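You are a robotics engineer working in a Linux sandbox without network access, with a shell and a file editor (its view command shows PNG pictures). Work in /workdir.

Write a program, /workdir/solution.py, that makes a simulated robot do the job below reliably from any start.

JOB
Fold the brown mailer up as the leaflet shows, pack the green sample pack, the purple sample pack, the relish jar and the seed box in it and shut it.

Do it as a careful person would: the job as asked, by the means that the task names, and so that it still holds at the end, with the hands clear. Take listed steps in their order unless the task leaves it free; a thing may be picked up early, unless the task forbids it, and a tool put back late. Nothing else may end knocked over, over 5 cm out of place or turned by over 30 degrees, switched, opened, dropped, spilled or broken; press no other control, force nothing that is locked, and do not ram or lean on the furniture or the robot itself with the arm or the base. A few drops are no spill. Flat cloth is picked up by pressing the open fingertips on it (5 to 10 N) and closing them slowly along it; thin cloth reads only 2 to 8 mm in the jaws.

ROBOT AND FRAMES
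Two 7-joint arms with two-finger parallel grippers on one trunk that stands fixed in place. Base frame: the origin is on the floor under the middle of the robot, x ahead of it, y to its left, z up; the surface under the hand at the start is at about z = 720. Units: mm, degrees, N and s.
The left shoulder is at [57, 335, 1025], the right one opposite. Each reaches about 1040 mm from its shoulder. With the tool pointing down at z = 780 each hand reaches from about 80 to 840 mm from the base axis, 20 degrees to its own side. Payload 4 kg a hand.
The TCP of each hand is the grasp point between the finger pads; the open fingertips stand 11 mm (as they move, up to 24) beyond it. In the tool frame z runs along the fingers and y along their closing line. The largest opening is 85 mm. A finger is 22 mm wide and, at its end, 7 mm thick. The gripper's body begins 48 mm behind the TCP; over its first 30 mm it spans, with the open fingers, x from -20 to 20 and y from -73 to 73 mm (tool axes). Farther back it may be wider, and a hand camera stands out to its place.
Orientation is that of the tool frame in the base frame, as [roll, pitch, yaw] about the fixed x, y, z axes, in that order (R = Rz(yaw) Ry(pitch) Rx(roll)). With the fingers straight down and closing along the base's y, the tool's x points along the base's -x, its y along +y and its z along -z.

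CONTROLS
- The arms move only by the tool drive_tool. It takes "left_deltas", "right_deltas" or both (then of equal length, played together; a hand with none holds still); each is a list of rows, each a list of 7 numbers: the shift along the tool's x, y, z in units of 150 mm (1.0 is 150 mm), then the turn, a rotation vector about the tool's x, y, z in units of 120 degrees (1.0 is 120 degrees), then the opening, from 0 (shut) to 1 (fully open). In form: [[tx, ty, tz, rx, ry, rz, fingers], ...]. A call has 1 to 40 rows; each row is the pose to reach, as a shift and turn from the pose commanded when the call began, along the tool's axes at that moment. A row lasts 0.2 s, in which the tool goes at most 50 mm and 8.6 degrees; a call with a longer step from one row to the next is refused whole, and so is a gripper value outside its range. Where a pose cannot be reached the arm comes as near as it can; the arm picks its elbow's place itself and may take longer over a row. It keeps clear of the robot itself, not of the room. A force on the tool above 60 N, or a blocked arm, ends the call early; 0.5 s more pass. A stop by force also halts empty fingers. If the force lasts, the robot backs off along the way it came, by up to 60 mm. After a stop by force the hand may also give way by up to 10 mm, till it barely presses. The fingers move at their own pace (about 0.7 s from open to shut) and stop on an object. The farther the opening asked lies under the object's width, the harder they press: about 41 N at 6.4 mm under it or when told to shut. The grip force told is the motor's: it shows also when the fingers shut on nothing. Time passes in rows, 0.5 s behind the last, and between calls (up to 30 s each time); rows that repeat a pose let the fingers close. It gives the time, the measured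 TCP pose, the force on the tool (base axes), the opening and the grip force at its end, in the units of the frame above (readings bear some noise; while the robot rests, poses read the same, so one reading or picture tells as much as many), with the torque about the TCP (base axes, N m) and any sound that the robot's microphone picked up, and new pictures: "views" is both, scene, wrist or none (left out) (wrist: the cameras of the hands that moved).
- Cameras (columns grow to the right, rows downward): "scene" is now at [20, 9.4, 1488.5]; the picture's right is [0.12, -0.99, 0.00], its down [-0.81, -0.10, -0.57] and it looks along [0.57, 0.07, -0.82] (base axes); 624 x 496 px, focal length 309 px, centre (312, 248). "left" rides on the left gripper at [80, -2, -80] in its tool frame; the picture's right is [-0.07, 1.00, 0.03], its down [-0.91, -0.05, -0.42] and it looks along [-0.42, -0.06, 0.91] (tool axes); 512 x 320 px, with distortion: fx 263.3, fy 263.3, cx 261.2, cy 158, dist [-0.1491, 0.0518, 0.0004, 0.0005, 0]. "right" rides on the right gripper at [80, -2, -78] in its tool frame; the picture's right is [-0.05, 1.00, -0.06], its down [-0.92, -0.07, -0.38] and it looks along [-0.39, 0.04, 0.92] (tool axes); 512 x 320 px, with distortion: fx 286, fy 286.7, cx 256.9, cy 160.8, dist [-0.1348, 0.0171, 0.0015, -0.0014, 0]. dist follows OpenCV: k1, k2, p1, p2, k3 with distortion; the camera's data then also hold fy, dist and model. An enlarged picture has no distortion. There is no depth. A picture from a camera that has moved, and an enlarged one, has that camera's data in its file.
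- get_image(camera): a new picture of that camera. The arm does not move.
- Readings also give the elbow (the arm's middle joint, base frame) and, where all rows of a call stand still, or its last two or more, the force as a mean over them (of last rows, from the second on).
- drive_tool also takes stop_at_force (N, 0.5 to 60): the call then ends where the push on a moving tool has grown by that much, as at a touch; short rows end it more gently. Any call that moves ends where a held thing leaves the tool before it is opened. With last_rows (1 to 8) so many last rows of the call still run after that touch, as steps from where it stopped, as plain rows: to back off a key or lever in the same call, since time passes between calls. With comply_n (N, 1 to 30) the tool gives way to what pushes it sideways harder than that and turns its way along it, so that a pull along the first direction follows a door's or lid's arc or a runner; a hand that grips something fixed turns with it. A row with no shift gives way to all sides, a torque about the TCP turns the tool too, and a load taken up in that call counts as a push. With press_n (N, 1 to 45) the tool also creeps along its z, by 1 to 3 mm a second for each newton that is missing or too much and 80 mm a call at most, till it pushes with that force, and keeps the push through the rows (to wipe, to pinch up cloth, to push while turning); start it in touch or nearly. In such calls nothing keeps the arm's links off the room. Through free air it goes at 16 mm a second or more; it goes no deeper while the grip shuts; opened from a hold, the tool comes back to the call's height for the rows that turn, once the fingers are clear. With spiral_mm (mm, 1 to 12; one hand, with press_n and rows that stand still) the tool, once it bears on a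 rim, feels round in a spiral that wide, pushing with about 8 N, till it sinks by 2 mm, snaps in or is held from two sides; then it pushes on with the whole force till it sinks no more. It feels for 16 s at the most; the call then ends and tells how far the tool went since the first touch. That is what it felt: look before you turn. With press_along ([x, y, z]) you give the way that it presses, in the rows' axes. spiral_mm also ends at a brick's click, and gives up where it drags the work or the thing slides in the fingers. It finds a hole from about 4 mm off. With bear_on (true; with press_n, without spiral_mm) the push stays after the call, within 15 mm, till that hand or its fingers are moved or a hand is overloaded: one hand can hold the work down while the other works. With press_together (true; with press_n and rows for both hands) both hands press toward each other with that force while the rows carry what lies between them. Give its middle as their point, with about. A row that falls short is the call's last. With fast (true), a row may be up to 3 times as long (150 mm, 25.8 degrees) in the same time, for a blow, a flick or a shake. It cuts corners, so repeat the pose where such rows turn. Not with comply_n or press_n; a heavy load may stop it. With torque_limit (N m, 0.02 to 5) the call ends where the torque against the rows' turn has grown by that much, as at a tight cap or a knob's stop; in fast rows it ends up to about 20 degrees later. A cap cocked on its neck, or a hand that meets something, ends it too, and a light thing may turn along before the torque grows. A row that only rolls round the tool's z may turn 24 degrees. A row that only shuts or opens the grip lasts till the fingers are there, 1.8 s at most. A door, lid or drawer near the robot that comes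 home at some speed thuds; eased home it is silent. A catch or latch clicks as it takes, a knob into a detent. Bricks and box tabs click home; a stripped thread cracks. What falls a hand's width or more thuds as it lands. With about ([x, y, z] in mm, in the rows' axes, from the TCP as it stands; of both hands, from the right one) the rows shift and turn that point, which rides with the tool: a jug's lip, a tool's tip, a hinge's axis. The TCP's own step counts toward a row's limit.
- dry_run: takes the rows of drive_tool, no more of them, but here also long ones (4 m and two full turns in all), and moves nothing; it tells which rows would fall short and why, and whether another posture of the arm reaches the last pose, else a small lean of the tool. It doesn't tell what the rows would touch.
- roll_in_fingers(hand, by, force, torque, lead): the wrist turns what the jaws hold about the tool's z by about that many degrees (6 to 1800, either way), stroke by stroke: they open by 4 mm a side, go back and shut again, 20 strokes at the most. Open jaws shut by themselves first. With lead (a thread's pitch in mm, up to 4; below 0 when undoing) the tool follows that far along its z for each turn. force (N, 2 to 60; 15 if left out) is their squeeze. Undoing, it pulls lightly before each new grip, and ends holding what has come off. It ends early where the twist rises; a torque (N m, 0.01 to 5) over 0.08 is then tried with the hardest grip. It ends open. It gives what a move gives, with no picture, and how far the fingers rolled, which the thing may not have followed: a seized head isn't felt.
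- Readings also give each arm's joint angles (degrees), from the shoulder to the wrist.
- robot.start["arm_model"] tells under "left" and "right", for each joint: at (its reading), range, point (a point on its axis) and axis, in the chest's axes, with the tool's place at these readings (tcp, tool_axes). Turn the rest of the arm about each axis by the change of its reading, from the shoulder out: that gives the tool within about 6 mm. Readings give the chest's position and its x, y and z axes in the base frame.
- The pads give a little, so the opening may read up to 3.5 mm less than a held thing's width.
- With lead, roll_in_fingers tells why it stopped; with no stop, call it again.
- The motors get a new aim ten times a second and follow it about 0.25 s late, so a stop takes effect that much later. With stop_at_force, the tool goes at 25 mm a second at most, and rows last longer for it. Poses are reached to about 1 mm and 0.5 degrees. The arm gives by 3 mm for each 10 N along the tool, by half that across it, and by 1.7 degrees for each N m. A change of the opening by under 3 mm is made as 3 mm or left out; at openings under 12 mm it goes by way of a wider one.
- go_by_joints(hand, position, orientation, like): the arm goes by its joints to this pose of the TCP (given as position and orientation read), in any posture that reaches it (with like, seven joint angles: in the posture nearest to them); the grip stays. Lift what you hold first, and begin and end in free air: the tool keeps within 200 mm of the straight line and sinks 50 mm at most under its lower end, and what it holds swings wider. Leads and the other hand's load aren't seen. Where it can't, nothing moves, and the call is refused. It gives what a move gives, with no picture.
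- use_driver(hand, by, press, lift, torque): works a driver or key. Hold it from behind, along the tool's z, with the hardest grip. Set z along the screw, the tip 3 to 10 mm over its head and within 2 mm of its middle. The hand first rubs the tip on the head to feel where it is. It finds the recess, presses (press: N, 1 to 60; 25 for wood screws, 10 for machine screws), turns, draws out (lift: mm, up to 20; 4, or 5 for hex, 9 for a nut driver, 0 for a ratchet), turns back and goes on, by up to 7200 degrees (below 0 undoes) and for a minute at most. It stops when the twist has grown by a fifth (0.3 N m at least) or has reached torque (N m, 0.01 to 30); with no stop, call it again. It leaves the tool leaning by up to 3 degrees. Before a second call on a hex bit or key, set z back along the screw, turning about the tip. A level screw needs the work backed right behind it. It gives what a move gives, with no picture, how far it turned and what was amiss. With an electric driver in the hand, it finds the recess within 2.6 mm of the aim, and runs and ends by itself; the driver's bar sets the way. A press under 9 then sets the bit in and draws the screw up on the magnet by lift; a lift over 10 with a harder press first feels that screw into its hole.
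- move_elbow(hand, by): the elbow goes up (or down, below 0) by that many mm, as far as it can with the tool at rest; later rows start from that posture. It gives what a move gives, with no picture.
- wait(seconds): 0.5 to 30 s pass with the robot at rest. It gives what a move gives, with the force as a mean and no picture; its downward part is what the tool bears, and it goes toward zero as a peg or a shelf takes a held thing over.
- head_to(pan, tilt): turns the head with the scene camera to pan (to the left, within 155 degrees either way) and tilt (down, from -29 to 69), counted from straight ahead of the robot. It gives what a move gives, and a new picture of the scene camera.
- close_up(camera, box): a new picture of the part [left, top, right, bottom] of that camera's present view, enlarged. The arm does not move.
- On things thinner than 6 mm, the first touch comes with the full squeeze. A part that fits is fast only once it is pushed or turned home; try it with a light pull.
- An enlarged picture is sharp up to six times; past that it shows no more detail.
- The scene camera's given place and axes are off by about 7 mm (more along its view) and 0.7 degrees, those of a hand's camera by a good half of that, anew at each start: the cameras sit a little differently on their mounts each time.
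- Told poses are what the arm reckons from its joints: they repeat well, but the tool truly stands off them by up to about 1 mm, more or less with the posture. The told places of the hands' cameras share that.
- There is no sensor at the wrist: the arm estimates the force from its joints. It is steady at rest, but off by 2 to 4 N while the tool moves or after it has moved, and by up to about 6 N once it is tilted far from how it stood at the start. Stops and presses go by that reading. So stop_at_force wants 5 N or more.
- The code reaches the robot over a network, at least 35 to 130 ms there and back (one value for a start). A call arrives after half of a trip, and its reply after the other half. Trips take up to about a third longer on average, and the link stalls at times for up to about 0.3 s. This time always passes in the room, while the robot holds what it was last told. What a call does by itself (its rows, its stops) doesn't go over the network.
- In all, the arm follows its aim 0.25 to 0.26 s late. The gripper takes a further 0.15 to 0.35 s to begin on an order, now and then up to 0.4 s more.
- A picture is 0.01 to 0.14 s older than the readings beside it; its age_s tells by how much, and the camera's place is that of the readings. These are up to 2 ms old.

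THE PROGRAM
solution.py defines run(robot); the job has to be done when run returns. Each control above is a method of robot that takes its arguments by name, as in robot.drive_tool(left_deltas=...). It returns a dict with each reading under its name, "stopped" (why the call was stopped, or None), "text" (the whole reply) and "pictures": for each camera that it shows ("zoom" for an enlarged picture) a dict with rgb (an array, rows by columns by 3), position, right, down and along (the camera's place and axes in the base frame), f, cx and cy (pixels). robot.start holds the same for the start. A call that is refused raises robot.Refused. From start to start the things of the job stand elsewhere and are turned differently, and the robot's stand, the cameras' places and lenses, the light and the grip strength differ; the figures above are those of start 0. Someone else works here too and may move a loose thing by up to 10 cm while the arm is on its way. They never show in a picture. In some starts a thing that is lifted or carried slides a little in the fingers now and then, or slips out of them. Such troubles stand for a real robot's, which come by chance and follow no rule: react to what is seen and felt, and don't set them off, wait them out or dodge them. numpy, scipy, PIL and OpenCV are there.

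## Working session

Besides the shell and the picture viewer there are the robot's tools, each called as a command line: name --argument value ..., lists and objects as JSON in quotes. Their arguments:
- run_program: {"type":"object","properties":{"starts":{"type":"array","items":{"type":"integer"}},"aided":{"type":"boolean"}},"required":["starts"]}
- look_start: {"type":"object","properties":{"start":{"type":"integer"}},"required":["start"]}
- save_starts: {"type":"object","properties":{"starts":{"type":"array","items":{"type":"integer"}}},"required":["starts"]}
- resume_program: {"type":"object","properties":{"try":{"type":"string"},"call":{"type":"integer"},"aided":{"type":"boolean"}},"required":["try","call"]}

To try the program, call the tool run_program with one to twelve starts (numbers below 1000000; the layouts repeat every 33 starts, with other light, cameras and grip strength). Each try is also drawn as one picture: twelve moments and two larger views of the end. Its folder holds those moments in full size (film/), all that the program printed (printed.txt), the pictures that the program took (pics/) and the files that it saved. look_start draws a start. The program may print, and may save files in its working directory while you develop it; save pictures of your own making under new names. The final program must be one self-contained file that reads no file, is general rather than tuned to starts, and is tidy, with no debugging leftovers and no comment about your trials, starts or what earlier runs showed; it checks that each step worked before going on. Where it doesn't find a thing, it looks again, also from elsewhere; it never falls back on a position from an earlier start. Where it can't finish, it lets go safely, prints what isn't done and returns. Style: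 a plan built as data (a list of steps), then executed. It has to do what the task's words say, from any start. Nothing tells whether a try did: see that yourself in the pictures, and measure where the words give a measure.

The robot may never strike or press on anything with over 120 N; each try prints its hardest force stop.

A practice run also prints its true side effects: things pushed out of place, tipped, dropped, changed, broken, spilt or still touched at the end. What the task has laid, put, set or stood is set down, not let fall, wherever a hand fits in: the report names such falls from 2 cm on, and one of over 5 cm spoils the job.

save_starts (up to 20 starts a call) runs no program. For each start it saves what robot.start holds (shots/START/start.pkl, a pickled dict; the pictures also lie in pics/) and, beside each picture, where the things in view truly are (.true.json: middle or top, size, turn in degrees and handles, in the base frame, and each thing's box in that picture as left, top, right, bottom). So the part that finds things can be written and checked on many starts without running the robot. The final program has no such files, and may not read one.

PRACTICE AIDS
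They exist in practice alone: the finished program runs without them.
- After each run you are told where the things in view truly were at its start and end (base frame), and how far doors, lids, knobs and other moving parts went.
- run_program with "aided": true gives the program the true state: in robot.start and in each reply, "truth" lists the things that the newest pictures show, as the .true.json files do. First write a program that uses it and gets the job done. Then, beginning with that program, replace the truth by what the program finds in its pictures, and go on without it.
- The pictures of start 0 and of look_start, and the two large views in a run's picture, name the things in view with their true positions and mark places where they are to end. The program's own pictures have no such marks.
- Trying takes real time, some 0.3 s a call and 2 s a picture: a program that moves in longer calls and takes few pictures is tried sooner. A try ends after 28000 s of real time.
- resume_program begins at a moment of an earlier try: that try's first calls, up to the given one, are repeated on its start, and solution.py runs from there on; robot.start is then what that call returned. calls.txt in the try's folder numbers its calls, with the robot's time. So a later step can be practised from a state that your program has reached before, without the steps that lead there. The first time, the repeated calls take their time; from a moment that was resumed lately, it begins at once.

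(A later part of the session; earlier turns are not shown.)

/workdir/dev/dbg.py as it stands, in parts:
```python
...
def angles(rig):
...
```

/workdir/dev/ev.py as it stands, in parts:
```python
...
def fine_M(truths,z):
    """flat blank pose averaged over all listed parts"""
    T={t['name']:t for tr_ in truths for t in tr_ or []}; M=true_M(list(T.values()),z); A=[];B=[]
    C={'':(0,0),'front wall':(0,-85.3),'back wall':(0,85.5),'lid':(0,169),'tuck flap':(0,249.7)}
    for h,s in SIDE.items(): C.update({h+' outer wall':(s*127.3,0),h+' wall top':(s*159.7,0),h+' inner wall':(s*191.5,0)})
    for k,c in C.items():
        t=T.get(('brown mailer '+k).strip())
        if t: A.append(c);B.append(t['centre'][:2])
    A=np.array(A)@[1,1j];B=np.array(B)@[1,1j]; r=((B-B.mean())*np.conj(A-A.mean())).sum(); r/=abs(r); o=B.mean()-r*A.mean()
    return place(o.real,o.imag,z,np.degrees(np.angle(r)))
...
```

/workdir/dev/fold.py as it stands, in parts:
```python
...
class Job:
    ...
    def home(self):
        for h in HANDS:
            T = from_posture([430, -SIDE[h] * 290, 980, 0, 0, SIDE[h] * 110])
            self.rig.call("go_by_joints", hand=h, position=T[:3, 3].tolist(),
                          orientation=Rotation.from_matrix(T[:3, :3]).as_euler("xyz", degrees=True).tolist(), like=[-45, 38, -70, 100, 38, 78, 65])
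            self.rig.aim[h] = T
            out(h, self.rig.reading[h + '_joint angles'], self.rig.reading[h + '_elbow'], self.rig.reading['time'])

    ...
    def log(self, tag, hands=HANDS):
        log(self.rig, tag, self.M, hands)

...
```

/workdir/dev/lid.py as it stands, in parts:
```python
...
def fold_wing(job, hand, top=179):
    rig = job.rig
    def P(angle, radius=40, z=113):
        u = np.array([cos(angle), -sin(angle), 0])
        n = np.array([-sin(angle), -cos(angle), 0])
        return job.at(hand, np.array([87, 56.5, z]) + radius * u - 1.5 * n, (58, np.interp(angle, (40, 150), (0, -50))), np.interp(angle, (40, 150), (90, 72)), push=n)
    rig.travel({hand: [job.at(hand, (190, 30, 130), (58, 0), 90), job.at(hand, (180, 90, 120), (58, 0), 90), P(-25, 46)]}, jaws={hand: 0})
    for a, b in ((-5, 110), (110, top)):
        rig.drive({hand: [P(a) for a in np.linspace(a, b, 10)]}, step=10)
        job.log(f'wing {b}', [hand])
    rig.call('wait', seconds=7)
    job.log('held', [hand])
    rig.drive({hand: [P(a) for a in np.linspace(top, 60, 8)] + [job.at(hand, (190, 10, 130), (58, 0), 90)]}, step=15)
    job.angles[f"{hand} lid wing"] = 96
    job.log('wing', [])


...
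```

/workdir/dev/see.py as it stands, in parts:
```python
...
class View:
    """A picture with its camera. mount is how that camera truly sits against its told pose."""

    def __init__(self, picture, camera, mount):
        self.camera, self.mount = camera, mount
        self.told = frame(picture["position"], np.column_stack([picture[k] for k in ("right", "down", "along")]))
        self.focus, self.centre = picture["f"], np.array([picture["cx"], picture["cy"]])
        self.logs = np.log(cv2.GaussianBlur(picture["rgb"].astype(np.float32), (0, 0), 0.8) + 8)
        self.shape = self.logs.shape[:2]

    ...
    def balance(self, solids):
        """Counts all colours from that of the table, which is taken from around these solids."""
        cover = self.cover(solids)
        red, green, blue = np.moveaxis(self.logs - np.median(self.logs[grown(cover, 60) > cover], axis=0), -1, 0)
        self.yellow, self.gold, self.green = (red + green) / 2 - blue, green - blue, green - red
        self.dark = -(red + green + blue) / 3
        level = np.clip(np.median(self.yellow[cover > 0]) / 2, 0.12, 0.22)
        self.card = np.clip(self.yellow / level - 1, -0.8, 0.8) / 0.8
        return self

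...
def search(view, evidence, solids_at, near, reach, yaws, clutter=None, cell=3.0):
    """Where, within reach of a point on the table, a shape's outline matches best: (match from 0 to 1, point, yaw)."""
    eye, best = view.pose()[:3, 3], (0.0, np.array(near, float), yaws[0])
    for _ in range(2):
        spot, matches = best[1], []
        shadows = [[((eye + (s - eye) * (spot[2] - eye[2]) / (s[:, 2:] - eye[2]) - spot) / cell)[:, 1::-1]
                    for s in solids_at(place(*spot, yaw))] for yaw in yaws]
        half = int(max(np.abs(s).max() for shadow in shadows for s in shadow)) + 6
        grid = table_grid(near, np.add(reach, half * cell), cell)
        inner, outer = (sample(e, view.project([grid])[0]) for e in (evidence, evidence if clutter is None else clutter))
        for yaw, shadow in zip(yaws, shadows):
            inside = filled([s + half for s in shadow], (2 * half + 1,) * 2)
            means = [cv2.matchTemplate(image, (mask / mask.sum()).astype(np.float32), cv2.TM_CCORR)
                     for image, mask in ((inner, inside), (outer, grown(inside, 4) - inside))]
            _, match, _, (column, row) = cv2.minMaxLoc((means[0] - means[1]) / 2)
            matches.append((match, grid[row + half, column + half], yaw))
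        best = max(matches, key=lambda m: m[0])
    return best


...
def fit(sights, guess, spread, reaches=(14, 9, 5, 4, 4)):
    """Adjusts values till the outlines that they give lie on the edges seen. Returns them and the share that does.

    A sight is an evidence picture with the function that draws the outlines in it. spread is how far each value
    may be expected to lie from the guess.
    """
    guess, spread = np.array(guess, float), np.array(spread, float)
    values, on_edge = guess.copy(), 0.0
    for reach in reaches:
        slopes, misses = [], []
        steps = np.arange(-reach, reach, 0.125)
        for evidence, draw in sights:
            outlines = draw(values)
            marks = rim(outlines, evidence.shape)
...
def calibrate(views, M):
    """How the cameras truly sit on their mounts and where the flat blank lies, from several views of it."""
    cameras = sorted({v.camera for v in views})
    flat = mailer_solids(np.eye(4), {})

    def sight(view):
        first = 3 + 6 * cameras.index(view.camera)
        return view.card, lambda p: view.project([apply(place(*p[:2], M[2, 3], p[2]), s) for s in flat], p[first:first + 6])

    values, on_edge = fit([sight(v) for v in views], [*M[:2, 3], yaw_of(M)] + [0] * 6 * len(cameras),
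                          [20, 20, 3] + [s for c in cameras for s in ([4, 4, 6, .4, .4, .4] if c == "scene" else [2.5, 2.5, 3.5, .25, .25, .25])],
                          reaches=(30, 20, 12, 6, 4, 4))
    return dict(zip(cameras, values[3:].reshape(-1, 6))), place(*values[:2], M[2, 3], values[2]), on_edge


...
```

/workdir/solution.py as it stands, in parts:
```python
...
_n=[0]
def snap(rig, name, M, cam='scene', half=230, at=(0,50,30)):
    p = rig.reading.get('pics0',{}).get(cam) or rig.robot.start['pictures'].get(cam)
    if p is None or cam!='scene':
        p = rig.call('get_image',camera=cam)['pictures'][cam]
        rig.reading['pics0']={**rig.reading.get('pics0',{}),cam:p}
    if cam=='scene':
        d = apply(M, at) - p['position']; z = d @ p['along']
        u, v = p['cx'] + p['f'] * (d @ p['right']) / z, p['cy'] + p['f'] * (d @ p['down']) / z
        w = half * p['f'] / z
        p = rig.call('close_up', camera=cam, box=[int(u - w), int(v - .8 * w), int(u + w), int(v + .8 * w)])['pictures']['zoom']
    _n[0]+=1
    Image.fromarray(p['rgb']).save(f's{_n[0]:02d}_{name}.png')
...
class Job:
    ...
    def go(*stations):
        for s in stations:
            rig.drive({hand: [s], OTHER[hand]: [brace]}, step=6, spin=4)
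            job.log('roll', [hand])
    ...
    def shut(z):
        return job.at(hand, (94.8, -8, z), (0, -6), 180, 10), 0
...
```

```bash
cd /workdir && mkdir -p src && cat > src/1_rig.py <<'E'
"""Folds a mailer up from its flat blank, packs four goods in it and shuts it.

Card springs back, so each fold is taken well past its angle and held there while the other hand keeps the mailer
in place. After every step both hands leave the view, and a model of the mailer or of the goods is fitted to a new
picture to check the step. The plan is the list of steps at the end of this file. Units: mm, degrees, N and s.
"""
import itertools
import math
import re
from collections import namedtuple

import cv2
import numpy as np
from scipy.spatial import cKDTree
from scipy.spatial.transform import Rotation

# ---------------------------------------------------------------------------------------------------- geometry

X, Y, Z = np.eye(3)


def cos(degrees):
    return math.cos(math.radians(degrees))


def sin(degrees):
    return math.sin(math.radians(degrees))


def tan(degrees):
    return math.tan(math.radians(degrees))


def wrap(degrees, period=360):
    return (degrees + period / 2) % period - period / 2


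def bearing(v):
    return math.degrees(math.atan2(v[1], v[0]))


def unit(v):
    return np.asarray(v, float) / np.linalg.norm(v)


def rotation(vector):
    return cv2.Rodrigues(np.radians(np.asarray(vector, float)))[0]


def frame(origin, axes=np.eye(3)):
    T = np.eye(4)
    T[:3, :3], T[:3, 3] = axes, origin
    return T


def place(point, yaw):
    return frame(point, rotation(yaw * Z))


def yaw_of(T):
    return bearing(T[:3, 0])


def apply(T, points):
    return np.asarray(points, float) @ T[:3, :3].T + T[:3, 3]


def within(T, points):
    """The points as seen from the frame T."""
    return apply(np.linalg.inv(T), points)


def turn_between(A, B):
    return Rotation.from_matrix(A[:3, :3].T @ B[:3, :3]).as_rotvec(degrees=True)


def blend(A, B, share):
    return frame(A[:3, 3] + share * (B - A)[:3, 3], A[:3, :3] @ rotation(share * turn_between(A, B)))


# ---------------------------------------------------------------------------------------------------- the arms

HANDS = ("left", "right")
SIDE = {"left": -1, "right": 1}
OTHER = {"left": "right", "right": "left"}
SHOULDER = {hand: np.array([57.0, -335 * side, 1025]) for hand, side in SIDE.items()}
FULL_OPENING, WRIST_BEHIND_TCP = 85.0, 310.0
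FINGER_HALF_WIDTH, FINGER_THICKNESS = 11.0, 6.5
HANGING = np.diag([1.0, -1.0, -1.0])


def tip_reach(opening):
    """How far the fingertips stand beyond the TCP at this opening."""
    return math.sqrt(57.0 ** 2 - (opening / 2 - 6.2) ** 2) - 33.0


def tool_pose(tip, along, camera_side, opening):
    """The pose with the fingertips at tip, the fingers pointing along and the hand's camera toward camera_side."""
    x = unit(camera_side - along * np.dot(camera_side, along))
    return frame(tip - along * tip_reach(opening), np.column_stack([x, np.cross(along, x), along]))


def swing_to(along):
    """The rotation vector that tips a hanging tool into this direction."""
    axis = np.array([along[1], -along[0], 0.0])
    size = np.linalg.norm(axis)
    return axis / max(size, 1e-9) * math.degrees(math.atan2(size, -along[2]))


def middle_heading(hand, point):
    """Where the hand's camera faces when the wrist's roll is in the middle of its range."""
    return bearing(point - SHOULDER[hand]) + 25 * SIDE[hand]


def posture(hand, T):
    """A pose as position, swing and heading; the heading is counted within the range of that hand's wrist."""
    swing, middle = swing_to(T[:3, 2]), middle_heading(hand, T[:3, 3])
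    return np.r_[T[:3, 3], swing[:2], middle + wrap(bearing(rotation(-swing) @ T[:3, 0]) - middle)]


def from_posture(p):
    return frame(p[:3], rotation([p[3], p[4], 0]) @ rotation(p[5] * Z) @ HANGING)


def leaning(tip, heading, lean, opening, tilt=0):
    """The pose whose camera faces heading; the hand leans toward its camera, and tilts along its closing line."""
    axes = rotation(heading * Z) @ rotation(tilt * X) @ rotation(lean * Y) @ HANGING
    return frame(tip - axes[:, 2] * tip_reach(opening), axes)


HOME = {hand: from_posture([400, -330 * side, 1090, 0, 0, 110 * side]) for hand, side in SIDE.items()}
HOME_JOINTS = [-45, 30, -70, 100, 30, 85, 65]


def ease(hand, T):
    """The margin, in about mm, by which the arm holds this pose while the other hand is at home."""
    wrist, outward = apply(T, -WRIST_BEHIND_TCP * Z), unit((T[:3, 3] - SHOULDER[hand]) * [1, 1, 0])
    stretch = np.linalg.norm(wrist - SHOULDER[hand])
    roll = posture(hand, T)[5] - middle_heading(hand, T[:3, 3])
    return min(712 - stretch, stretch - 280, 3 * (145 - abs(roll)), 400 * (T[:3, 2] @ outward + sin(20)),
               np.linalg.norm((wrist - HOME[OTHER[hand]][:3, 3])[:2]) - 190)


class Trouble(Exception):
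    """Something did not go as planned."""


class Rig:
    """The robot, driven through absolute tool poses."""

    def __init__(self, robot):
        self.robot, self.reading, self.clicks = robot, robot.start, 0
        self.aim = {hand: self.pose(hand) for hand in HANDS}
        self.jaws = {hand: self.opening(hand) for hand in HANDS}

    def pose(self, hand):
        axes = Rotation.from_euler("xyz", self.reading[hand + "_orientation"], degrees=True).as_matrix()
        return frame(self.reading[hand + "_position"], axes)

    def opening(self, hand):
        return self.reading[hand + "_opening"]

    def squeeze(self, hand):
        return self.reading[hand + "_finger_force"]

    def tip(self, hand):
        return apply(self.pose(hand), Z * tip_reach(self.opening(hand)))

    def call(self, control, **arguments):
        try:
            reply = getattr(self.robot, control)(**arguments)
        except self.robot.Refused as refusal:
            raise Trouble(f"{control} was refused: {refusal}")
        self.reading = {**self.reading, **reply}
        self.clicks += sum(line.count("click") for line in reply["text"].splitlines() if line.startswith("heard"))
        return reply

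    def wait(self, seconds):
        self.call("wait", seconds=seconds)

    def row(self, hand, pose, opening):
        return [*map(float, within(self.aim[hand], pose[:3, 3]) / 150),
                *map(float, turn_between(self.aim[hand], pose) / 120), float(np.clip(opening / FULL_OPENING, 0, 1))]

    def split(self, paths, step, spin):
        """Cuts the hands' paths into equally many rows, none longer than step and spin."""
        rows = {hand: [(self.aim[hand], self.jaws[hand])] for hand in paths}
        for i in range(max(map(len, paths.values()))):
            legs = {}
            for hand, path in paths.items():
                station = path[min(i, len(path) - 1)]
                legs[hand] = rows[hand][-1] + (station if isinstance(station, tuple) else (station, rows[hand][-1][1]))
            length = max(max(np.linalg.norm((B - A)[:3, 3]) / step, np.linalg.norm(turn_between(A, B)) / spin)
                         for A, _, B, _ in legs.values())
            shares = np.linspace(0, 1, max(1, math.ceil(length - 1e-6)) + 1)[1:]
            for hand, (A, a, B, b) in legs.items():
                rows[hand] += [(blend(A, B, s), a + (b - a) * s) for s in shares]
        return {hand: r[1:] for hand, r in rows.items()}

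    def drive(self, paths, step=40.0, spin=8.0, touch=None, carrying=False):
        """Leads each hand through its stations, in step with the other. Tells whether a touch ended the move.

        A station is a pose, or a pose with the opening to have there. step and spin are per row.
        """
        rows, options = self.split(paths, step, spin), {"stop_at_force": touch} if touch else {}
        first, total = 0, len(next(iter(rows.values())))
        while first < total:
            part = {hand: r[first:first + 40] for hand, r in rows.items()}
            reply = self.call("drive_tool", **{hand + "_deltas": [self.row(hand, *station) for station in p]
                                               for hand, p in part.items()}, **options)
            stopped = reply["stopped"] or ("a pose was out of reach" if "out of reach" in reply["text"] else None)
            for hand, p in part.items():
                self.aim[hand], self.jaws[hand] = p[-1]
            if not stopped:
                first += 40
                continue
            self.aim.update({hand: self.pose(hand) for hand in (HANDS if "measured" in stopped else part)})
            if touch and "as much as was asked" in stopped:
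                return True
            if carrying or "left the tool" not in stopped:
                raise Trouble(stopped)
            # Card that slides off an empty finger is told like a lost load, so the move goes on from that row.
            row = re.search(r"row (\d+)", stopped)
            first = min(first + (int(row.group(1)) - 1 if row else 39), total - 1)
        return False

    def travel(self, goals, opening=None, step=44.0, carrying=False):
        """Moves through free air along lists of poses; each wrist rolls the way round that its joint allows."""
        if opening is not None:
            self.jaws.update(dict.fromkeys(goals, opening))
        paths = {hand: [posture(hand, self.aim[hand])] for hand in goals}
        for i in range(max(map(len, goals.values()))):
            legs = {hand: (paths[hand][-1], posture(hand, g[min(i, len(g) - 1)])) for hand, g in goals.items()}
            length = max(max(np.linalg.norm((b - a)[:3]) / step, np.linalg.norm((b - a)[3:]) / 8.2)
                         for a, b in legs.values())
            for hand, (a, b) in legs.items():
                paths[hand] += list(np.linspace(a, b, max(1, math.ceil(length)) + 1)[1:])
        self.drive({hand: [from_posture(p) for p in path[1:]] for hand, path in paths.items()}, 49, 8.5,
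                   carrying=carrying)

    def set_jaws(self, hand, opening):
        self.drive({hand: [(self.aim[hand], opening)]})

    def reset_arm(self, hand):
        """Brings an arm that is high over the table home by its joints, with its elbow up."""
        orientation = Rotation.from_matrix(HOME[hand][:3, :3]).as_euler("xyz", degrees=True)
        self.call("go_by_joints", hand=hand, position=HOME[hand][:3, 3].tolist(), orientation=orientation.tolist(),
                  like=HOME_JOINTS)
        self.aim[hand] = HOME[hand]

    def go_home(self):
        away = [hand for hand in HANDS if self.aim[hand] is not HOME[hand]]
        if away:
            self.travel({hand: [HOME[hand]] for hand in away})
        for hand in away:
            self.reset_arm(hand)


E
cat > src/2_model.py <<'E'
# ---------------------------------------------------------------------------------------------------- the things

CARD = 3.0
Panel = namedtuple("Panel", "parent hinge outward outline cut")


def both_sides(half):
    return half + [(-x, y) for x, y in reversed(half)]


def make_panels():
    """The flat blank in the mailer's frame: the origin is under the middle of the base, and y runs toward the lid.

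    A panel extends outward from its hinge on its parent. cut is the edge that faces up when the panel stands.
    """
    ear = [(96.5, 59.5), (143, 59.5), (146.5, 63), (146.5, 96), (123, 110), (96.5, 111.5)]
    wing = [(87.5, 117), (100, 121), (112, 130.5), (124, 144.5), (135, 162), (135, 199), (87.5, 216.5)]
    tuck = [(82.5, 224.2), (82.5, 255.5), (80, 265.5), (72.5, 273), (62.5, 275.5)]
    panels = {
        "base": Panel(None, (0, 0), (0, 1), both_sides([(98, -56.5), (98, 56.5)]), []),
        "front wall": Panel("base", (0, -56.5), (0, -1), both_sides([(96.5, -114), (96.5, -56.5)]),
                            both_sides([(96.5, -114)])),
        "back wall": Panel("base", (0, 56.5), (0, 1), both_sides([(96.5, 56.5), (96.5, 114.5)]), []),
        "lid": Panel("back wall", (0, 114.5), (0, 1), both_sides([(87.5, 114.5), (87.5, 224.2)]), []),
        "tuck flap": Panel("lid", (0, 224.2), (0, 1), both_sides(tuck), both_sides(tuck[-1:])),
    }
    for hand, side in SIDE.items():
        for name, parent, hinge, outline, cut_corners in (
                ("front ear", "front wall", 95, [(x, -y) for x, y in ear], 3),
                ("back ear", "back wall", 95, ear, 3),
                ("lid wing", "lid", 87, wing, 2),
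                ("outer wall", "base", 98.2, [(98.2, -58), (156.3, -58), (156.3, 58), (98.2, 58)], 0),
                ("wall top", hand + " outer wall", 156.3, [(156.3, -54), (163.1, -54), (163.1, 54), (156.3, 54)], 0),
                ("inner wall", hand + " wall top", 163.1, [(163.1, -54), (217.5, -51), (217.5, 51), (163.1, 54)], 0)):
            outline = [(side * x, y) for x, y in outline]
            panels[f"{hand} {name}"] = Panel(parent, (side * hinge, 0), (side, 0), outline, outline[::-1][:cut_corners])
    return panels


PANELS = make_panels()
FLAT = dict.fromkeys(PANELS, 0.0)
SLABS = {name: np.array([(x, y, z) for x, y in panel.outline for z in (0, CARD)]) for name, panel in PANELS.items()}
MIDDLE = np.array([0, 45.0, 0])


def panel_frames(M, angles):
    """For each panel, the motion from its place in the flat blank to where these angles put it in a mailer at M."""
    frames = {"base": M}
    for name, panel in PANELS.items():
        if panel.parent:
            pivot = np.array([*panel.hinge, CARD / 2])
            axes = rotation(np.array([panel.outward[1], -panel.outward[0], 0]) * angles[name])
            frames[name] = frames[panel.parent] @ frame(pivot - axes @ pivot, axes)
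    return frames


def mailer_solids(M, angles, names=PANELS):
    """The mailer as convex solids, each given by its corners."""
    frames = panel_frames(M, angles)
    return [apply(frames[name], SLABS[name]) for name in names]


def block(width, length, height):
    return np.array([(x * width / 2, y * length / 2, z) for x in (-1, 1) for y in (-1, 1) for z in (0, height)])


def rings(levels, y=0.0):
    return np.array([(radius * cos(a), y + radius * sin(a), z) for radius, z in levels for a in range(0, 360, 15)])


# A kind's shape is what shows its colour, in units of its width and height, with x across the width. length is
# in widths, or None for a round thing. The sizes are rough ones that the pictures refine.
Kind = namedtuple("Kind", "shape width length height colour")
PACK = [block(1, 2, 0.55), block(1, 0.36, 1)] + [
    rings([(0.44 * cos(a), 0.52 + 0.46 * sin(a)) for a in range(0, 90, 20)], y) for y in (-0.47, 0.47)]
GOODS = {
    "green sample pack": Kind(PACK, 36, 2, 33.5, lambda v: (v.green - 0.2) / 0.12),
    "purple sample pack": Kind(PACK, 36, 2, 33.5,
                               lambda v: np.minimum((v.dark - 0.55) / 0.25 - 5 * v.yellow, (0.15 - v.green) / 0.1)),
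    "relish jar": Kind([rings([(0.5, 0.76), (0.5, 1)])], 47.5, None, 34, lambda v: (v.gold - 0.42) / 0.15),
    "seed box": Kind([block(1, 1.55, 1)], 40, 1.55, 18, lambda v: (v.yellow - 0.55) / 0.2),
}


class Thing(namedtuple("Thing", "name point yaw width height match")):
    """One of the goods as it was seen: point is the middle of its foot, match how well the picture showed it."""

    @property
    def length(self):
        return self.width * (GOODS[self.name].length or 1)

    def solids(self):
        T = place(self.point, self.yaw)
        return [apply(T, solid * [self.width, self.width, self.height]) for solid in GOODS[self.name].shape]

    def bulk(self):
        return apply(place(self.point, self.yaw), block(self.width, self.length, self.height))


E
cat > src/3_see.py <<'E'
# ---------------------------------------------------------------------------------------------------- pictures

def filled(outlines, shape):
    mask = np.zeros(shape, np.uint8)
    for corners in outlines:
        cv2.fillConvexPoly(mask, cv2.convexHull(np.round(corners * 16).astype(np.int32)), 1, shift=4)
    return mask


def distance_from(mask):
    return cv2.distanceTransform((mask == 0).astype(np.uint8), cv2.DIST_L2, 5)


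def sample(image, pixels, outside=0.0):
    return cv2.remap(image, pixels.astype(np.float32), None, cv2.INTER_LINEAR, borderValue=outside)


class View:
    """A picture with its camera. mount is how that camera truly sits against its told pose."""

    def __init__(self, picture, camera, mount):
        self.camera, self.mount = camera, mount
        self.told = frame(picture["position"], np.column_stack([picture[k] for k in ("right", "down", "along")]))
        self.focus, self.centre = picture["f"], np.array([picture["cx"], picture["cy"]])
        self.logs = np.log(cv2.GaussianBlur(picture["rgb"].astype(np.float32), (0, 0), 0.8) + 8)
        self.shape = self.logs.shape[:2]

    def pose(self, mount=None):
        mount = self.mount if mount is None else mount
        return self.told @ frame(mount[:3], rotation(mount[3:]))

    def project(self, solids, mount=None):
        inverse = np.linalg.inv(self.pose(mount))
        seen = [apply(inverse, points) for points in solids]
        return [self.centre + self.focus * p[..., :2] / np.maximum(p[..., 2:], 20) for p in seen]

    def cover(self, solids):
        return filled(self.project(solids), self.shape) > 0

    def balance(self, solids):
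        """Counts all colours from that of the table, which is taken from around these solids."""
        cover = self.cover(solids)
        around = ~cover & (distance_from(cover) < 60)
        table = np.median(self.logs[around if around.any() else ~around], axis=0)
        red, green, blue = np.moveaxis(self.logs - table, -1, 0)
        self.yellow, self.gold, self.green = (red + green) / 2 - blue, green - blue, green - red
        self.dark = -(red + green + blue) / 3
        level = np.clip(np.median(self.yellow[cover]) / 2 if cover.any() else 0, 0.12, 0.22)
        self.card = np.clip((self.yellow / level - 1) / 0.8, -1, 1).astype(np.float32)
        lines = cv2.morphologyEx(self.dark, cv2.MORPH_TOPHAT, np.ones((7, 7), np.uint8))
        self.cut = cv2.GaussianBlur(np.clip(lines / 0.3, 0, 1), (0, 0), 1.2)
        return self


def table_grid(middle, reach, cell):
    steps = [np.arange(-(r // cell), r // cell + 1) * cell for r in reach]
    return np.stack(np.meshgrid(*steps, [0.0], indexing="ij"), -1)[:, :, 0] + middle


def search(view, evidence, solids_at, near, reach, yaws, cell, clutter=None):
    """Where, within reach of a point on the table, a shape's outline matches best: (match from 0 to 1, point, yaw).

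    evidence runs from -1 to 1 and should be high inside the outline; clutter should be low just outside it.
    """
    eye, best = view.pose()[:3, 3], (0.0, np.array(near, float), yaws[0])
    for _ in range(2):
        spot, matches = best[1], []
        shadows = [[((eye + (s - eye) * (spot[2] - eye[2]) / (s[:, 2:] - eye[2]) - spot) / cell)[:, 1::-1]
                    for s in solids_at(spot, yaw)] for yaw in yaws]
        half = int(max(np.abs(s).max() for shadow in shadows for s in shadow)) + 6
        grid = table_grid(near, np.add(reach, half * cell), cell)
        pixels = view.project([grid])[0]
        inner, outer = sample(evidence, pixels), sample(evidence if clutter is None else clutter, pixels)
        for yaw, shadow in zip(yaws, shadows):
            inside = filled([s + half for s in shadow], (2 * half + 1,) * 2) > 0
            means = [cv2.matchTemplate(image, (mask / mask.sum()).astype(np.float32), cv2.TM_CCORR)
                     for image, mask in ((inner, inside), (outer, ~inside & (distance_from(inside) <= 4)))]
            _, match, _, (column, row) = cv2.minMaxLoc((means[0] - means[1]) / 2)
            matches.append((match, grid[row + half, column + half], yaw))
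        best = max(matches, key=lambda m: m[0])
    return best


def rim(outlines, shape):
    """Marks along the outer rim of some outlines: the two corners that each lies between, its share, its normal."""
    marks, first = [], 0
    for corners in outlines:
        hull = cv2.convexHull(corners.astype(np.float32), returnPoints=False)[:, 0]
        for a, b in zip(hull, np.roll(hull, -1)):
            side = corners[b] - corners[a]
            length = np.linalg.norm(side)
            count = min(int(length / 3 + 0.7), 200)
            marks += [(first + a, first + b, (k + 0.5) / count, side[1] / length, -side[0] / length)
                      for k in range(count)]
        first += len(corners)
    marks = np.array(marks).reshape(-1, 5)
    beyond = on_rim(marks, outlines)[:, None] + marks[:, None, 3:] * np.array([[1.5], [3], [6]])
    return marks[sample(filled(outlines, shape).astype(np.float32), beyond, 1.0).max(axis=1) < 0.5]


def on_rim(marks, outlines):
    corners = np.vstack(outlines)
    return corners[marks[:, 0].astype(int)] * (1 - marks[:, 2:3]) + corners[marks[:, 1].astype(int)] * marks[:, 2:3]


def fit(sights, guess, spread, reaches=(14, 9, 5, 4, 4)):
    """Adjusts values till the outlines that they give lie on the edges seen. Returns them and the share that does.

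    A sight is an evidence picture with the function that draws the outlines in it. spread is how far each value
    may be expected to lie from the guess.
    """
    guess, spread = np.array(guess, float), np.array(spread, float)
    values, on_edge = guess.copy(), 0.0
    for reach in reaches:
        slopes, misses, steps = [], [], np.arange(-reach, reach, 0.125)
        for evidence, draw in sights:
            outlines = draw(values)
            marks = rim(outlines, evidence.shape)
            if not len(marks):
                continue
            points, normals = on_rim(marks, outlines), marks[:, 3:]
            profiles = np.cumsum(sample(evidence, points[:, None] + normals[:, None] * steps[:, None]), axis=1)
            misses.append(steps[profiles.argmax(axis=1)])
            slopes.append(np.column_stack([((on_rim(marks, draw(values + nudge)) - points) * normals).sum(axis=1) * 100
                                           for nudge in np.diag(spread / 100)]))
        if not slopes:
            break
        slopes, misses = np.vstack(slopes), np.concatenate(misses)
        weights = found = np.abs(misses) < reach - 0.5
        for scale in (reach / 2, reach / 4, 1.0, 1.0):
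            weighted = slopes.T * weights * 0.3
            change = np.linalg.solve(weighted @ slopes + np.eye(len(guess)),
                                     weighted @ misses - (values - guess) / spread)
            left = misses - slopes @ change
            weights = found / (1 + (left / scale) ** 2) ** 2
        values, on_edge = values + change * spread, float(np.mean(found & (np.abs(left) < 2)))
    return values, on_edge


def calibrate(views, M):
    """How the cameras truly sit on their mounts and where the flat blank lies, from several views of it."""
    cameras = sorted({view.camera for view in views})
    spread = [20, 20, 3] + [s * (1 if camera == "scene" else 0.6) for camera in cameras for s in (4, 4, 6, .4, .4, .4)]

    def sight(view):
        first = 3 + 6 * cameras.index(view.camera)
        return view.card, lambda p: view.project(mailer_solids(place((*p[:2], M[2, 3]), p[2]), FLAT), p[first:first + 6])

    values, on_edge = fit([sight(view) for view in views], [*M[:2, 3], yaw_of(M)] + [0] * 6 * len(cameras), spread,
                          reaches=(40, 28, 20, 12, 6, 4, 4))
    return dict(zip(cameras, values[3:].reshape(-1, 6))), place((*values[:2], M[2, 3]), values[2]), on_edge


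def fit_mailer(views, M, angles):
    """The mailer's frame that suits the views, with small changes to the angles of the panels that stand free."""
    free = ["tuck flap"] if angles["tuck flap"] else []
    if angles["back wall"] > 20:
        free = ["back wall", "lid", "tuck flap"] + [f"{hand} lid wing" for hand in HANDS]
    for hand in HANDS:
        if 10 < angles[f"{hand} outer wall"] < 80:
            free += [f"{hand} outer wall", f"{hand} inner wall"]

    def state(p):
        return place((*p[:2], M[2, 3]), p[2]), {**angles, **dict(zip(free, p[3:]))}

    values, on_edge = fit([(view.card, lambda p, view=view: view.project(mailer_solids(*state(p)))) for view in views],
                          [*M[:2, 3], yaw_of(M)] + [angles[name] for name in free], [8, 8, 4] + [4] * len(free))
    return (*state(values), on_edge)


def panel_angle(views, M, angles, name):
    """The angle of one panel at which the outline holds the most card and its cut edge lies on a dark line."""
    corners = [(*corner, CARD / 2) for corner in PANELS[name].cut]
    cut = np.array([p for a, b in zip(corners, corners[1:]) for p in np.linspace(a, b, int(math.dist(a, b)))])

    def agreement(angle):
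        trial = {**angles, name: angle}
        total = -0.5 * abs(angle - angles[name])
        for view in views:
            total += view.card[view.cover(mailer_solids(M, trial))].sum()
            if corners:
                total += 25 * sample(view.cut, view.project([apply(panel_frames(M, trial)[name], cut[None])])[0]).sum()
        return total

    low, high = (-66, 132) if name.endswith(("ear", "wing")) else (0, 93) if name == "lid" else (0, 120)
    rough = max(range(low, high + 1, 3), key=agreement)
    return float(max(range(max(low, rough - 2), min(high, rough + 2) + 1), key=agreement))


def find_thing(view, name, near, reach, others=(), screens=()):
    """The best likeness of one of the goods within reach of a point. others are left aside; screens may hide it."""
    kind = GOODS[name]
    evidence = np.clip(kind.colour(view), -1, 1)
    clutter = np.maximum(evidence, np.clip((view.dark - 0.7) / 0.2, -1, 0))
    hidden = view.cover(screens)
    evidence[hidden], clutter[hidden] = 0.02, -1
    taken = distance_from(view.cover([solid for other in others for solid in other.solids()])) <= 2
    evidence[taken] = clutter[taken] = -1
    match, point, yaw = search(view, evidence, lambda p, yaw: Thing(name, p, yaw, kind.width, kind.height, 0).solids(),
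                               near, reach, range(0, 180, 15) if kind.length else [0], 3.0, clutter)

    def thing(p):
        return Thing(name, np.array([*p[:2], near[2]]), *p[2:], match)

    values, _ = fit([(evidence, lambda p: view.project(thing(p).solids()))],
                    [*point[:2], yaw, kind.width, kind.height], [6, 6, 12, 2, 1.2])
    return thing(values)


class TableMap:
    """The table from above: the room that is free round each cell, and where other things stand on it."""

    CELL = 5.0

    def __init__(self, view, start, known):
        self.grid = table_grid((620, 0, start[2]), (440, 640), self.CELL)
        colours = cv2.GaussianBlur(np.dstack([view.dark, 2 * view.yellow, 2 * view.green]), (0, 0), 0.8)
        edges = np.sqrt((cv2.Sobel(colours, -1, 1, 0) ** 2 + cv2.Sobel(colours, -1, 0, 1) ** 2).sum(axis=-1)) / 8
        edges[distance_from(view.cover(known)) <= 6] = 0
        busy = sample(cv2.dilate(edges, np.ones((3, 3), np.uint8)), view.project([self.grid])[0], 1.0) > 0.05
        room = distance_from(busy) * self.CELL
        patches = cv2.connectedComponents((room > 20).astype(np.uint8))[1]
        top = patches == self.value(patches, start)
        self.room = room * top
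        self.clutter = self.grid[busy & (filled([np.argwhere(top)[:, ::-1]], top.shape) > 0)]

    def cells(self, points):
        return ((np.asarray(points) - self.grid[0, 0]) / self.CELL)[..., 1::-1]

    def value(self, layer, points):
        column, row = np.clip(np.round(self.cells(points)), 0, np.array(layer.shape[::-1]) - 1).astype(int).T
        return layer[row, column]

    def distance_from(self, solids):
        return distance_from(filled([self.cells(solid) for solid in solids], self.room.shape)) * self.CELL


E
```

```text
(no output)
```

```bash
cd /workdir && sed -i 's/free = \["back wall", "lid", "tuck flap"\]/free = ["back wall", "tuck flap"]/' src/3_see.py && cat > src/4_job.py <<'E'
# ---------------------------------------------------------------------------------------------------- looking

ROUGH_TABLE = 720.0
HEAD_TILT = 52
MAILER_ZONE = np.array([(x, y, 0) for x in (-265, 265) for y in (-150, 305)])
HANDY_SPOT, NEAR_X = np.array([505.0, -20]), 425.0
GOOD_MATCH = 0.42


class Job:
    """What is known of the work: the mailer's frame M and its panels' angles, the goods and the table."""

    def __init__(self, robot):
        self.rig = Rig(robot)
        self.sizes = {camera: picture["rgb"].shape[1::-1] for camera, picture in robot.start["pictures"].items()}
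        self.mounts = {camera: np.zeros(6) for camera in self.sizes}
        self.M, self.angles = place((600, 0, ROUGH_TABLE), 0), dict(FLAT)
        self.things, self.locked = {}, set()
        self.whole_scene = self.map = self.work_spot = self.near_spot = self.load = None

    @property
    def table(self):
        return self.M[2, 3]

    def mailer(self, names=PANELS):
        return mailer_solids(self.M, self.angles, names)

    def at(self, hand, tip, lean, roll, opening=0.0, push=None):
        """The tool pose with the fingertips at tip, in the mailer's frame mirrored so that +x is the hand's own side.

        lean is outward and toward the lid. roll 0 has the camera toward the lid, 90 inward and 180 to the front.
        With push, it is the fingertips' foremost corner in that direction that comes to lie at tip.
        """
        along = unit([-tan(lean[0]), -tan(lean[1]), -1])
        camera = rotation(swing_to(along)) @ [-sin(roll), cos(roll), 0]
        tip, mirror = np.array(tip, float), np.array([SIDE[hand], 1, 1])
        if push is not None:
            tip -= push * (FINGER_HALF_WIDTH * abs(push @ camera) + FINGER_THICKNESS * abs(push @ np.cross(along, camera)))
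        return self.M @ tool_pose(tip * mirror, along * mirror, camera * mirror, opening)

    def view(self, camera, points=None):
        """A new picture without distortion; that of the scene camera can be enlarged to some points."""
        box = [0, 0, *self.sizes[camera]]
        if points is not None:
            pixels = np.clip(self.whole_scene.project([np.asarray(points)])[0], 0, self.sizes[camera])
            box = [*pixels.min(axis=0), *pixels.max(axis=0)]
        reply = self.rig.call("close_up", camera=camera, box=[int(side) for side in box])
        return View(reply["pictures"]["zoom"], camera, self.mounts[camera])

    def view_around(self, point, reach):
        return self.view("scene", point + block(2 * reach[0], 2 * reach[1], 0))

    def turn_head(self, pan):
        self.rig.call("head_to", pan=pan, tilt=HEAD_TILT)
        self.whole_scene = self.view("scene")

    def seek_mailer(self):
        """Searches the table for the mailer, ahead and then to either side."""
        for pan in (0, 35, -35):
            self.turn_head(pan)
            view = self.whole_scene.balance(self.mailer())
            match, point, yaw = search(view, view.card, lambda p, yaw: mailer_solids(place(p, yaw), self.angles),
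                                       (600 * cos(pan), 600 * sin(pan), self.table), (300, 420), range(0, 360, 4), 5.0)
            if match > 0.55:
                self.M = place(point, yaw)
                return
        raise Trouble("the mailer is not in sight")

    def locate(self, panels=(), more_views=()):
        """Measures where the mailer lies and the angles of some of its panels."""
        for _ in range(3):
            views = [v.balance(self.mailer()) for v in (self.view("scene", apply(self.M, MAILER_ZONE)), *more_views)]
            M, angles = self.M, dict(self.angles)
            for _ in range(2):
                for name in panels:
                    angles[name] = panel_angle(views, M, angles, name)
                M, angles, on_edge = fit_mailer(views[:1], M, angles)
            if on_edge > 0.55:
                self.M, self.angles = M, angles
                return
            self.seek_mailer()
        raise Trouble("the mailer's shape is not the expected one")

    def look_for(self, name, view, near, reach):
        """That one of the goods if the view shows it within reach of a point, else None."""
        others = [thing for thing in self.things.values() if thing.name != name]
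        screens = self.mailer(["front wall"] if self.locked else [])
        thing = find_thing(view, name, near, reach, others, screens)
        return thing if thing.match > GOOD_MATCH else None

    def lookouts(self, name):
        """Views in which to look for one of the goods, each with the part of the table that it serves."""
        if name in self.things:
            last = self.things[name]
            view = self.view_around(last.point, (200, 200))
            yield view.balance(self.mailer() + last.solids()), last.point, (130, 130)
        middle = np.array([660, 0, self.table])
        yield self.view_around(middle, (380, 540)).balance(self.mailer()), middle, (360, 520)
        for hand, x in itertools.product(HANDS, (720, 480)):
            point = np.array([x, -SIDE[hand] * 170, self.table])
            self.rig.travel({hand: [leaning(point + 310 * Z, 0, -20, FULL_OPENING)]}, FULL_OPENING)
            view = self.view(hand)
            self.rig.go_home()
            yield view.balance(self.mailer() + [point + block(100, 100, 0)]), point + 130 * X, (150, 300)

    def find(self, name):
        for view, near, reach in self.lookouts(name):
            thing = self.look_for(name, view, near, reach)
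            if thing:
                foot = self.table + CARD * self.in_box(thing.point)
                self.things[name] = thing._replace(point=np.array([*thing.point[:2], foot]))
                return self.things[name]
        raise Trouble(f"the {name} is not in sight")

    def in_box(self, point):
        return bool(np.all(np.abs(within(self.M, point)[:2]) < (92, 56)))


def find_mailer(job):
    """Finds the blank, feels how high it lies, and sets the three cameras right by their views of it."""
    rig = job.rig
    rig.drive({hand: [frame((*T[:2, 3], HOME[hand][2, 3]), T[:3, :3])] for hand, T in rig.aim.items()})
    for hand in HANDS:
        rig.reset_arm(hand)
    job.seek_mailer()
    middle = apply(job.M, MIDDLE)
    hand = "left" if middle[1] > 0 else "right"

    def finger(height):
        return leaning(middle + height * Z, 110 * SIDE[hand], 0, 0)

    rig.travel({hand: [finger(180), finger(25)]}, 0)
    if not rig.drive({hand: [finger(-25)]}, step=2, touch=6):
        raise Trouble("the table was not felt")
    job.M[2, 3] = rig.tip(hand)[2] - CARD
    rig.drive({hand: [finger(180)]})
    views = []
    for turn in (130, -50):
        spots = {h: np.array([min(middle[0], 620), np.clip(middle[1], -140, 140) - 165 * side, job.table + 170])
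                 for h, side in SIDE.items()}
        poses = {h: [leaning(p, bearing(p - SHOULDER[h]) + SIDE[h] * turn, 0, FULL_OPENING)] for h, p in spots.items()}
        if not views:
            rig.travel({hand: poses[hand]})
        rig.travel(poses, FULL_OPENING)
        views += [job.view(h) for h in HANDS]
    rig.go_home()
    views.append(job.view_around(middle, (260, 260)))
    mounts, M, on_edge = calibrate([view.balance(job.mailer()) for view in views], job.M)
    if on_edge < 0.7:
        raise Trouble("the cameras do not agree on the blank")
    job.mounts, job.M = mounts, M


def find_goods(job):
    """Finds the goods and maps the table round them. The two yellow ones are told apart by trying either first."""
    view, near, reach = next(job.lookouts(None))
    trials = []
    for order in (list(GOODS), list(GOODS)[::-1]):
        found = []
        for name in order:
            found.append(find_thing(view, name, near, reach, found))
        trials.append(found)
    best = max(trials, key=lambda found: sum(thing.match for thing in found))
    job.things = {thing.name: thing for thing in best if thing.match > GOOD_MATCH}
    known = job.mailer() + [(job.things.get(name) or job.find(name)).bulk() for name in GOODS]
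    job.map = TableMap(job.view_around(near, (440, 600)).balance(job.mailer()), apply(job.M, MIDDLE), known)
    choose_work_spot(job)


def choose_work_spot(job):
    """Picks the place for folding: handy for both arms, on the table top, and with the wrists off other things."""
    clutter = cKDTree(job.map.clutter)

    def cost(spot):
        M = place((*spot, job.table), -90)
        corners = apply(M, [(x, y, 0) for x in (-245, 245) for y in (NEAR_X - spot[0], 0)])
        middle, *wrists = clutter.query(apply(M, [MIDDLE, (-400, -70, 0), (400, -70, 0)]))[0]
        return (3 * np.maximum(0, 50 - job.map.value(job.map.room, corners)).sum() + 3 * max(0, 265 - middle)
                + np.maximum(0, 140 - np.array(wrists)).sum() + 0.3 * math.dist(spot, HANDY_SPOT))

    x, y = min((HANDY_SPOT + shift for shift in itertools.product((-20, -10, 0), range(-50, 51, 10))), key=cost)
    job.work_spot, job.near_spot = place((x, y, job.table), -90), place((NEAR_X, y, job.table), -90)


E
cat > src/5_fold.py <<'E'
# ---------------------------------------------------------------------------------------------------- moving the mailer

NOTCH_PAIRS = [((161.5, -73), (-102.5, 227)), ((-161.5, -73), (102.5, 227)),
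               ((161.5, -73), (-161.5, 73)), ((-161.5, -73), (161.5, 73))]
MOST_SLANT = 62


def reaching(hand, tip):
    """The most upright direction of the fingers with which that hand reaches a point, and its lean."""
    outward = unit((tip - SHOULDER[hand]) * [1, 1, 0])
    for lean in range(70):
        along = sin(lean) * outward - cos(lean) * Z
        if np.linalg.norm(tip - (WRIST_BEHIND_TCP + tip_reach(0)) * along - SHOULDER[hand]) < 712:
            break
    return along, lean


def standing(hand, point):
    """The pose with the lowest corner of the shut fingers at this point."""
    along, camera = reaching(hand, point)[0], SIDE[hand] * Y
    rise = np.abs(tool_pose(point, along, camera, 0)[2, :2]) @ (FINGER_HALF_WIDTH, FINGER_THICKNESS)
    return tool_pose(point + rise * Z, along, camera, 0)


def steering(job, swing):
    """The frames that the blank goes through as its middle slides to the work spot's and it then turns by swing."""
    start, end = apply(job.M, MIDDLE), apply(job.work_spot, MIDDLE)
    moves = [frame(p) for p in np.linspace(start, end, 6)]
    moves += [place(end, a) for a in np.linspace(0, swing, int(abs(swing) / 6) + 2)[1:]]
    return [T @ frame(-start) @ job.M for T in moves]


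def steer(job):
    """One stroke toward the work spot, with a fingertip in each of two opposite notches of the flat blank."""
    rig, wanted, options = job.rig, wrap(yaw_of(job.work_spot) - yaw_of(job.M)), []
    for pair in NOTCH_PAIRS:
        notches = dict(zip(HANDS, sorted(((*p, 0.5) for p in pair), key=lambda p: -apply(job.M, p)[1])))
        slant = bearing(apply(job.M, notches["left"]) - apply(job.M, notches["right"])) - 90
        swing = np.clip(slant + wanted, -MOST_SLANT, MOST_SLANT) - slant
        lean = max(reaching(hand, apply(job.M, p))[1] for hand, p in notches.items())
        strain = max(0, abs(slant) - MOST_SLANT) + max(0, lean - 30)
        options.append((abs(wanted - swing) + 10 * strain + lean / 10, swing, notches))
    _, swing, notches = min(options, key=lambda option: option[0])

    def fingers(*stations):
        return {hand: [standing(hand, apply(M, p) + height * Z) for M, height in stations] for hand, p in notches.items()}

    frames = steering(job, swing)
    rig.travel(fingers((job.M, 90), (job.M, 12)), 0)
    rig.drive(fingers((job.M, 5), *[(M, 0) for M in [job.M] + frames + frames[-1:]]), step=22)
    job.M = frames[-1]
    rig.drive(fingers((job.M, 90)))


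def front_grip(job, hand, height, forward=0):
    return job.at(hand, (42, -56.5 - forward, height), (22, 0), 90, CARD)


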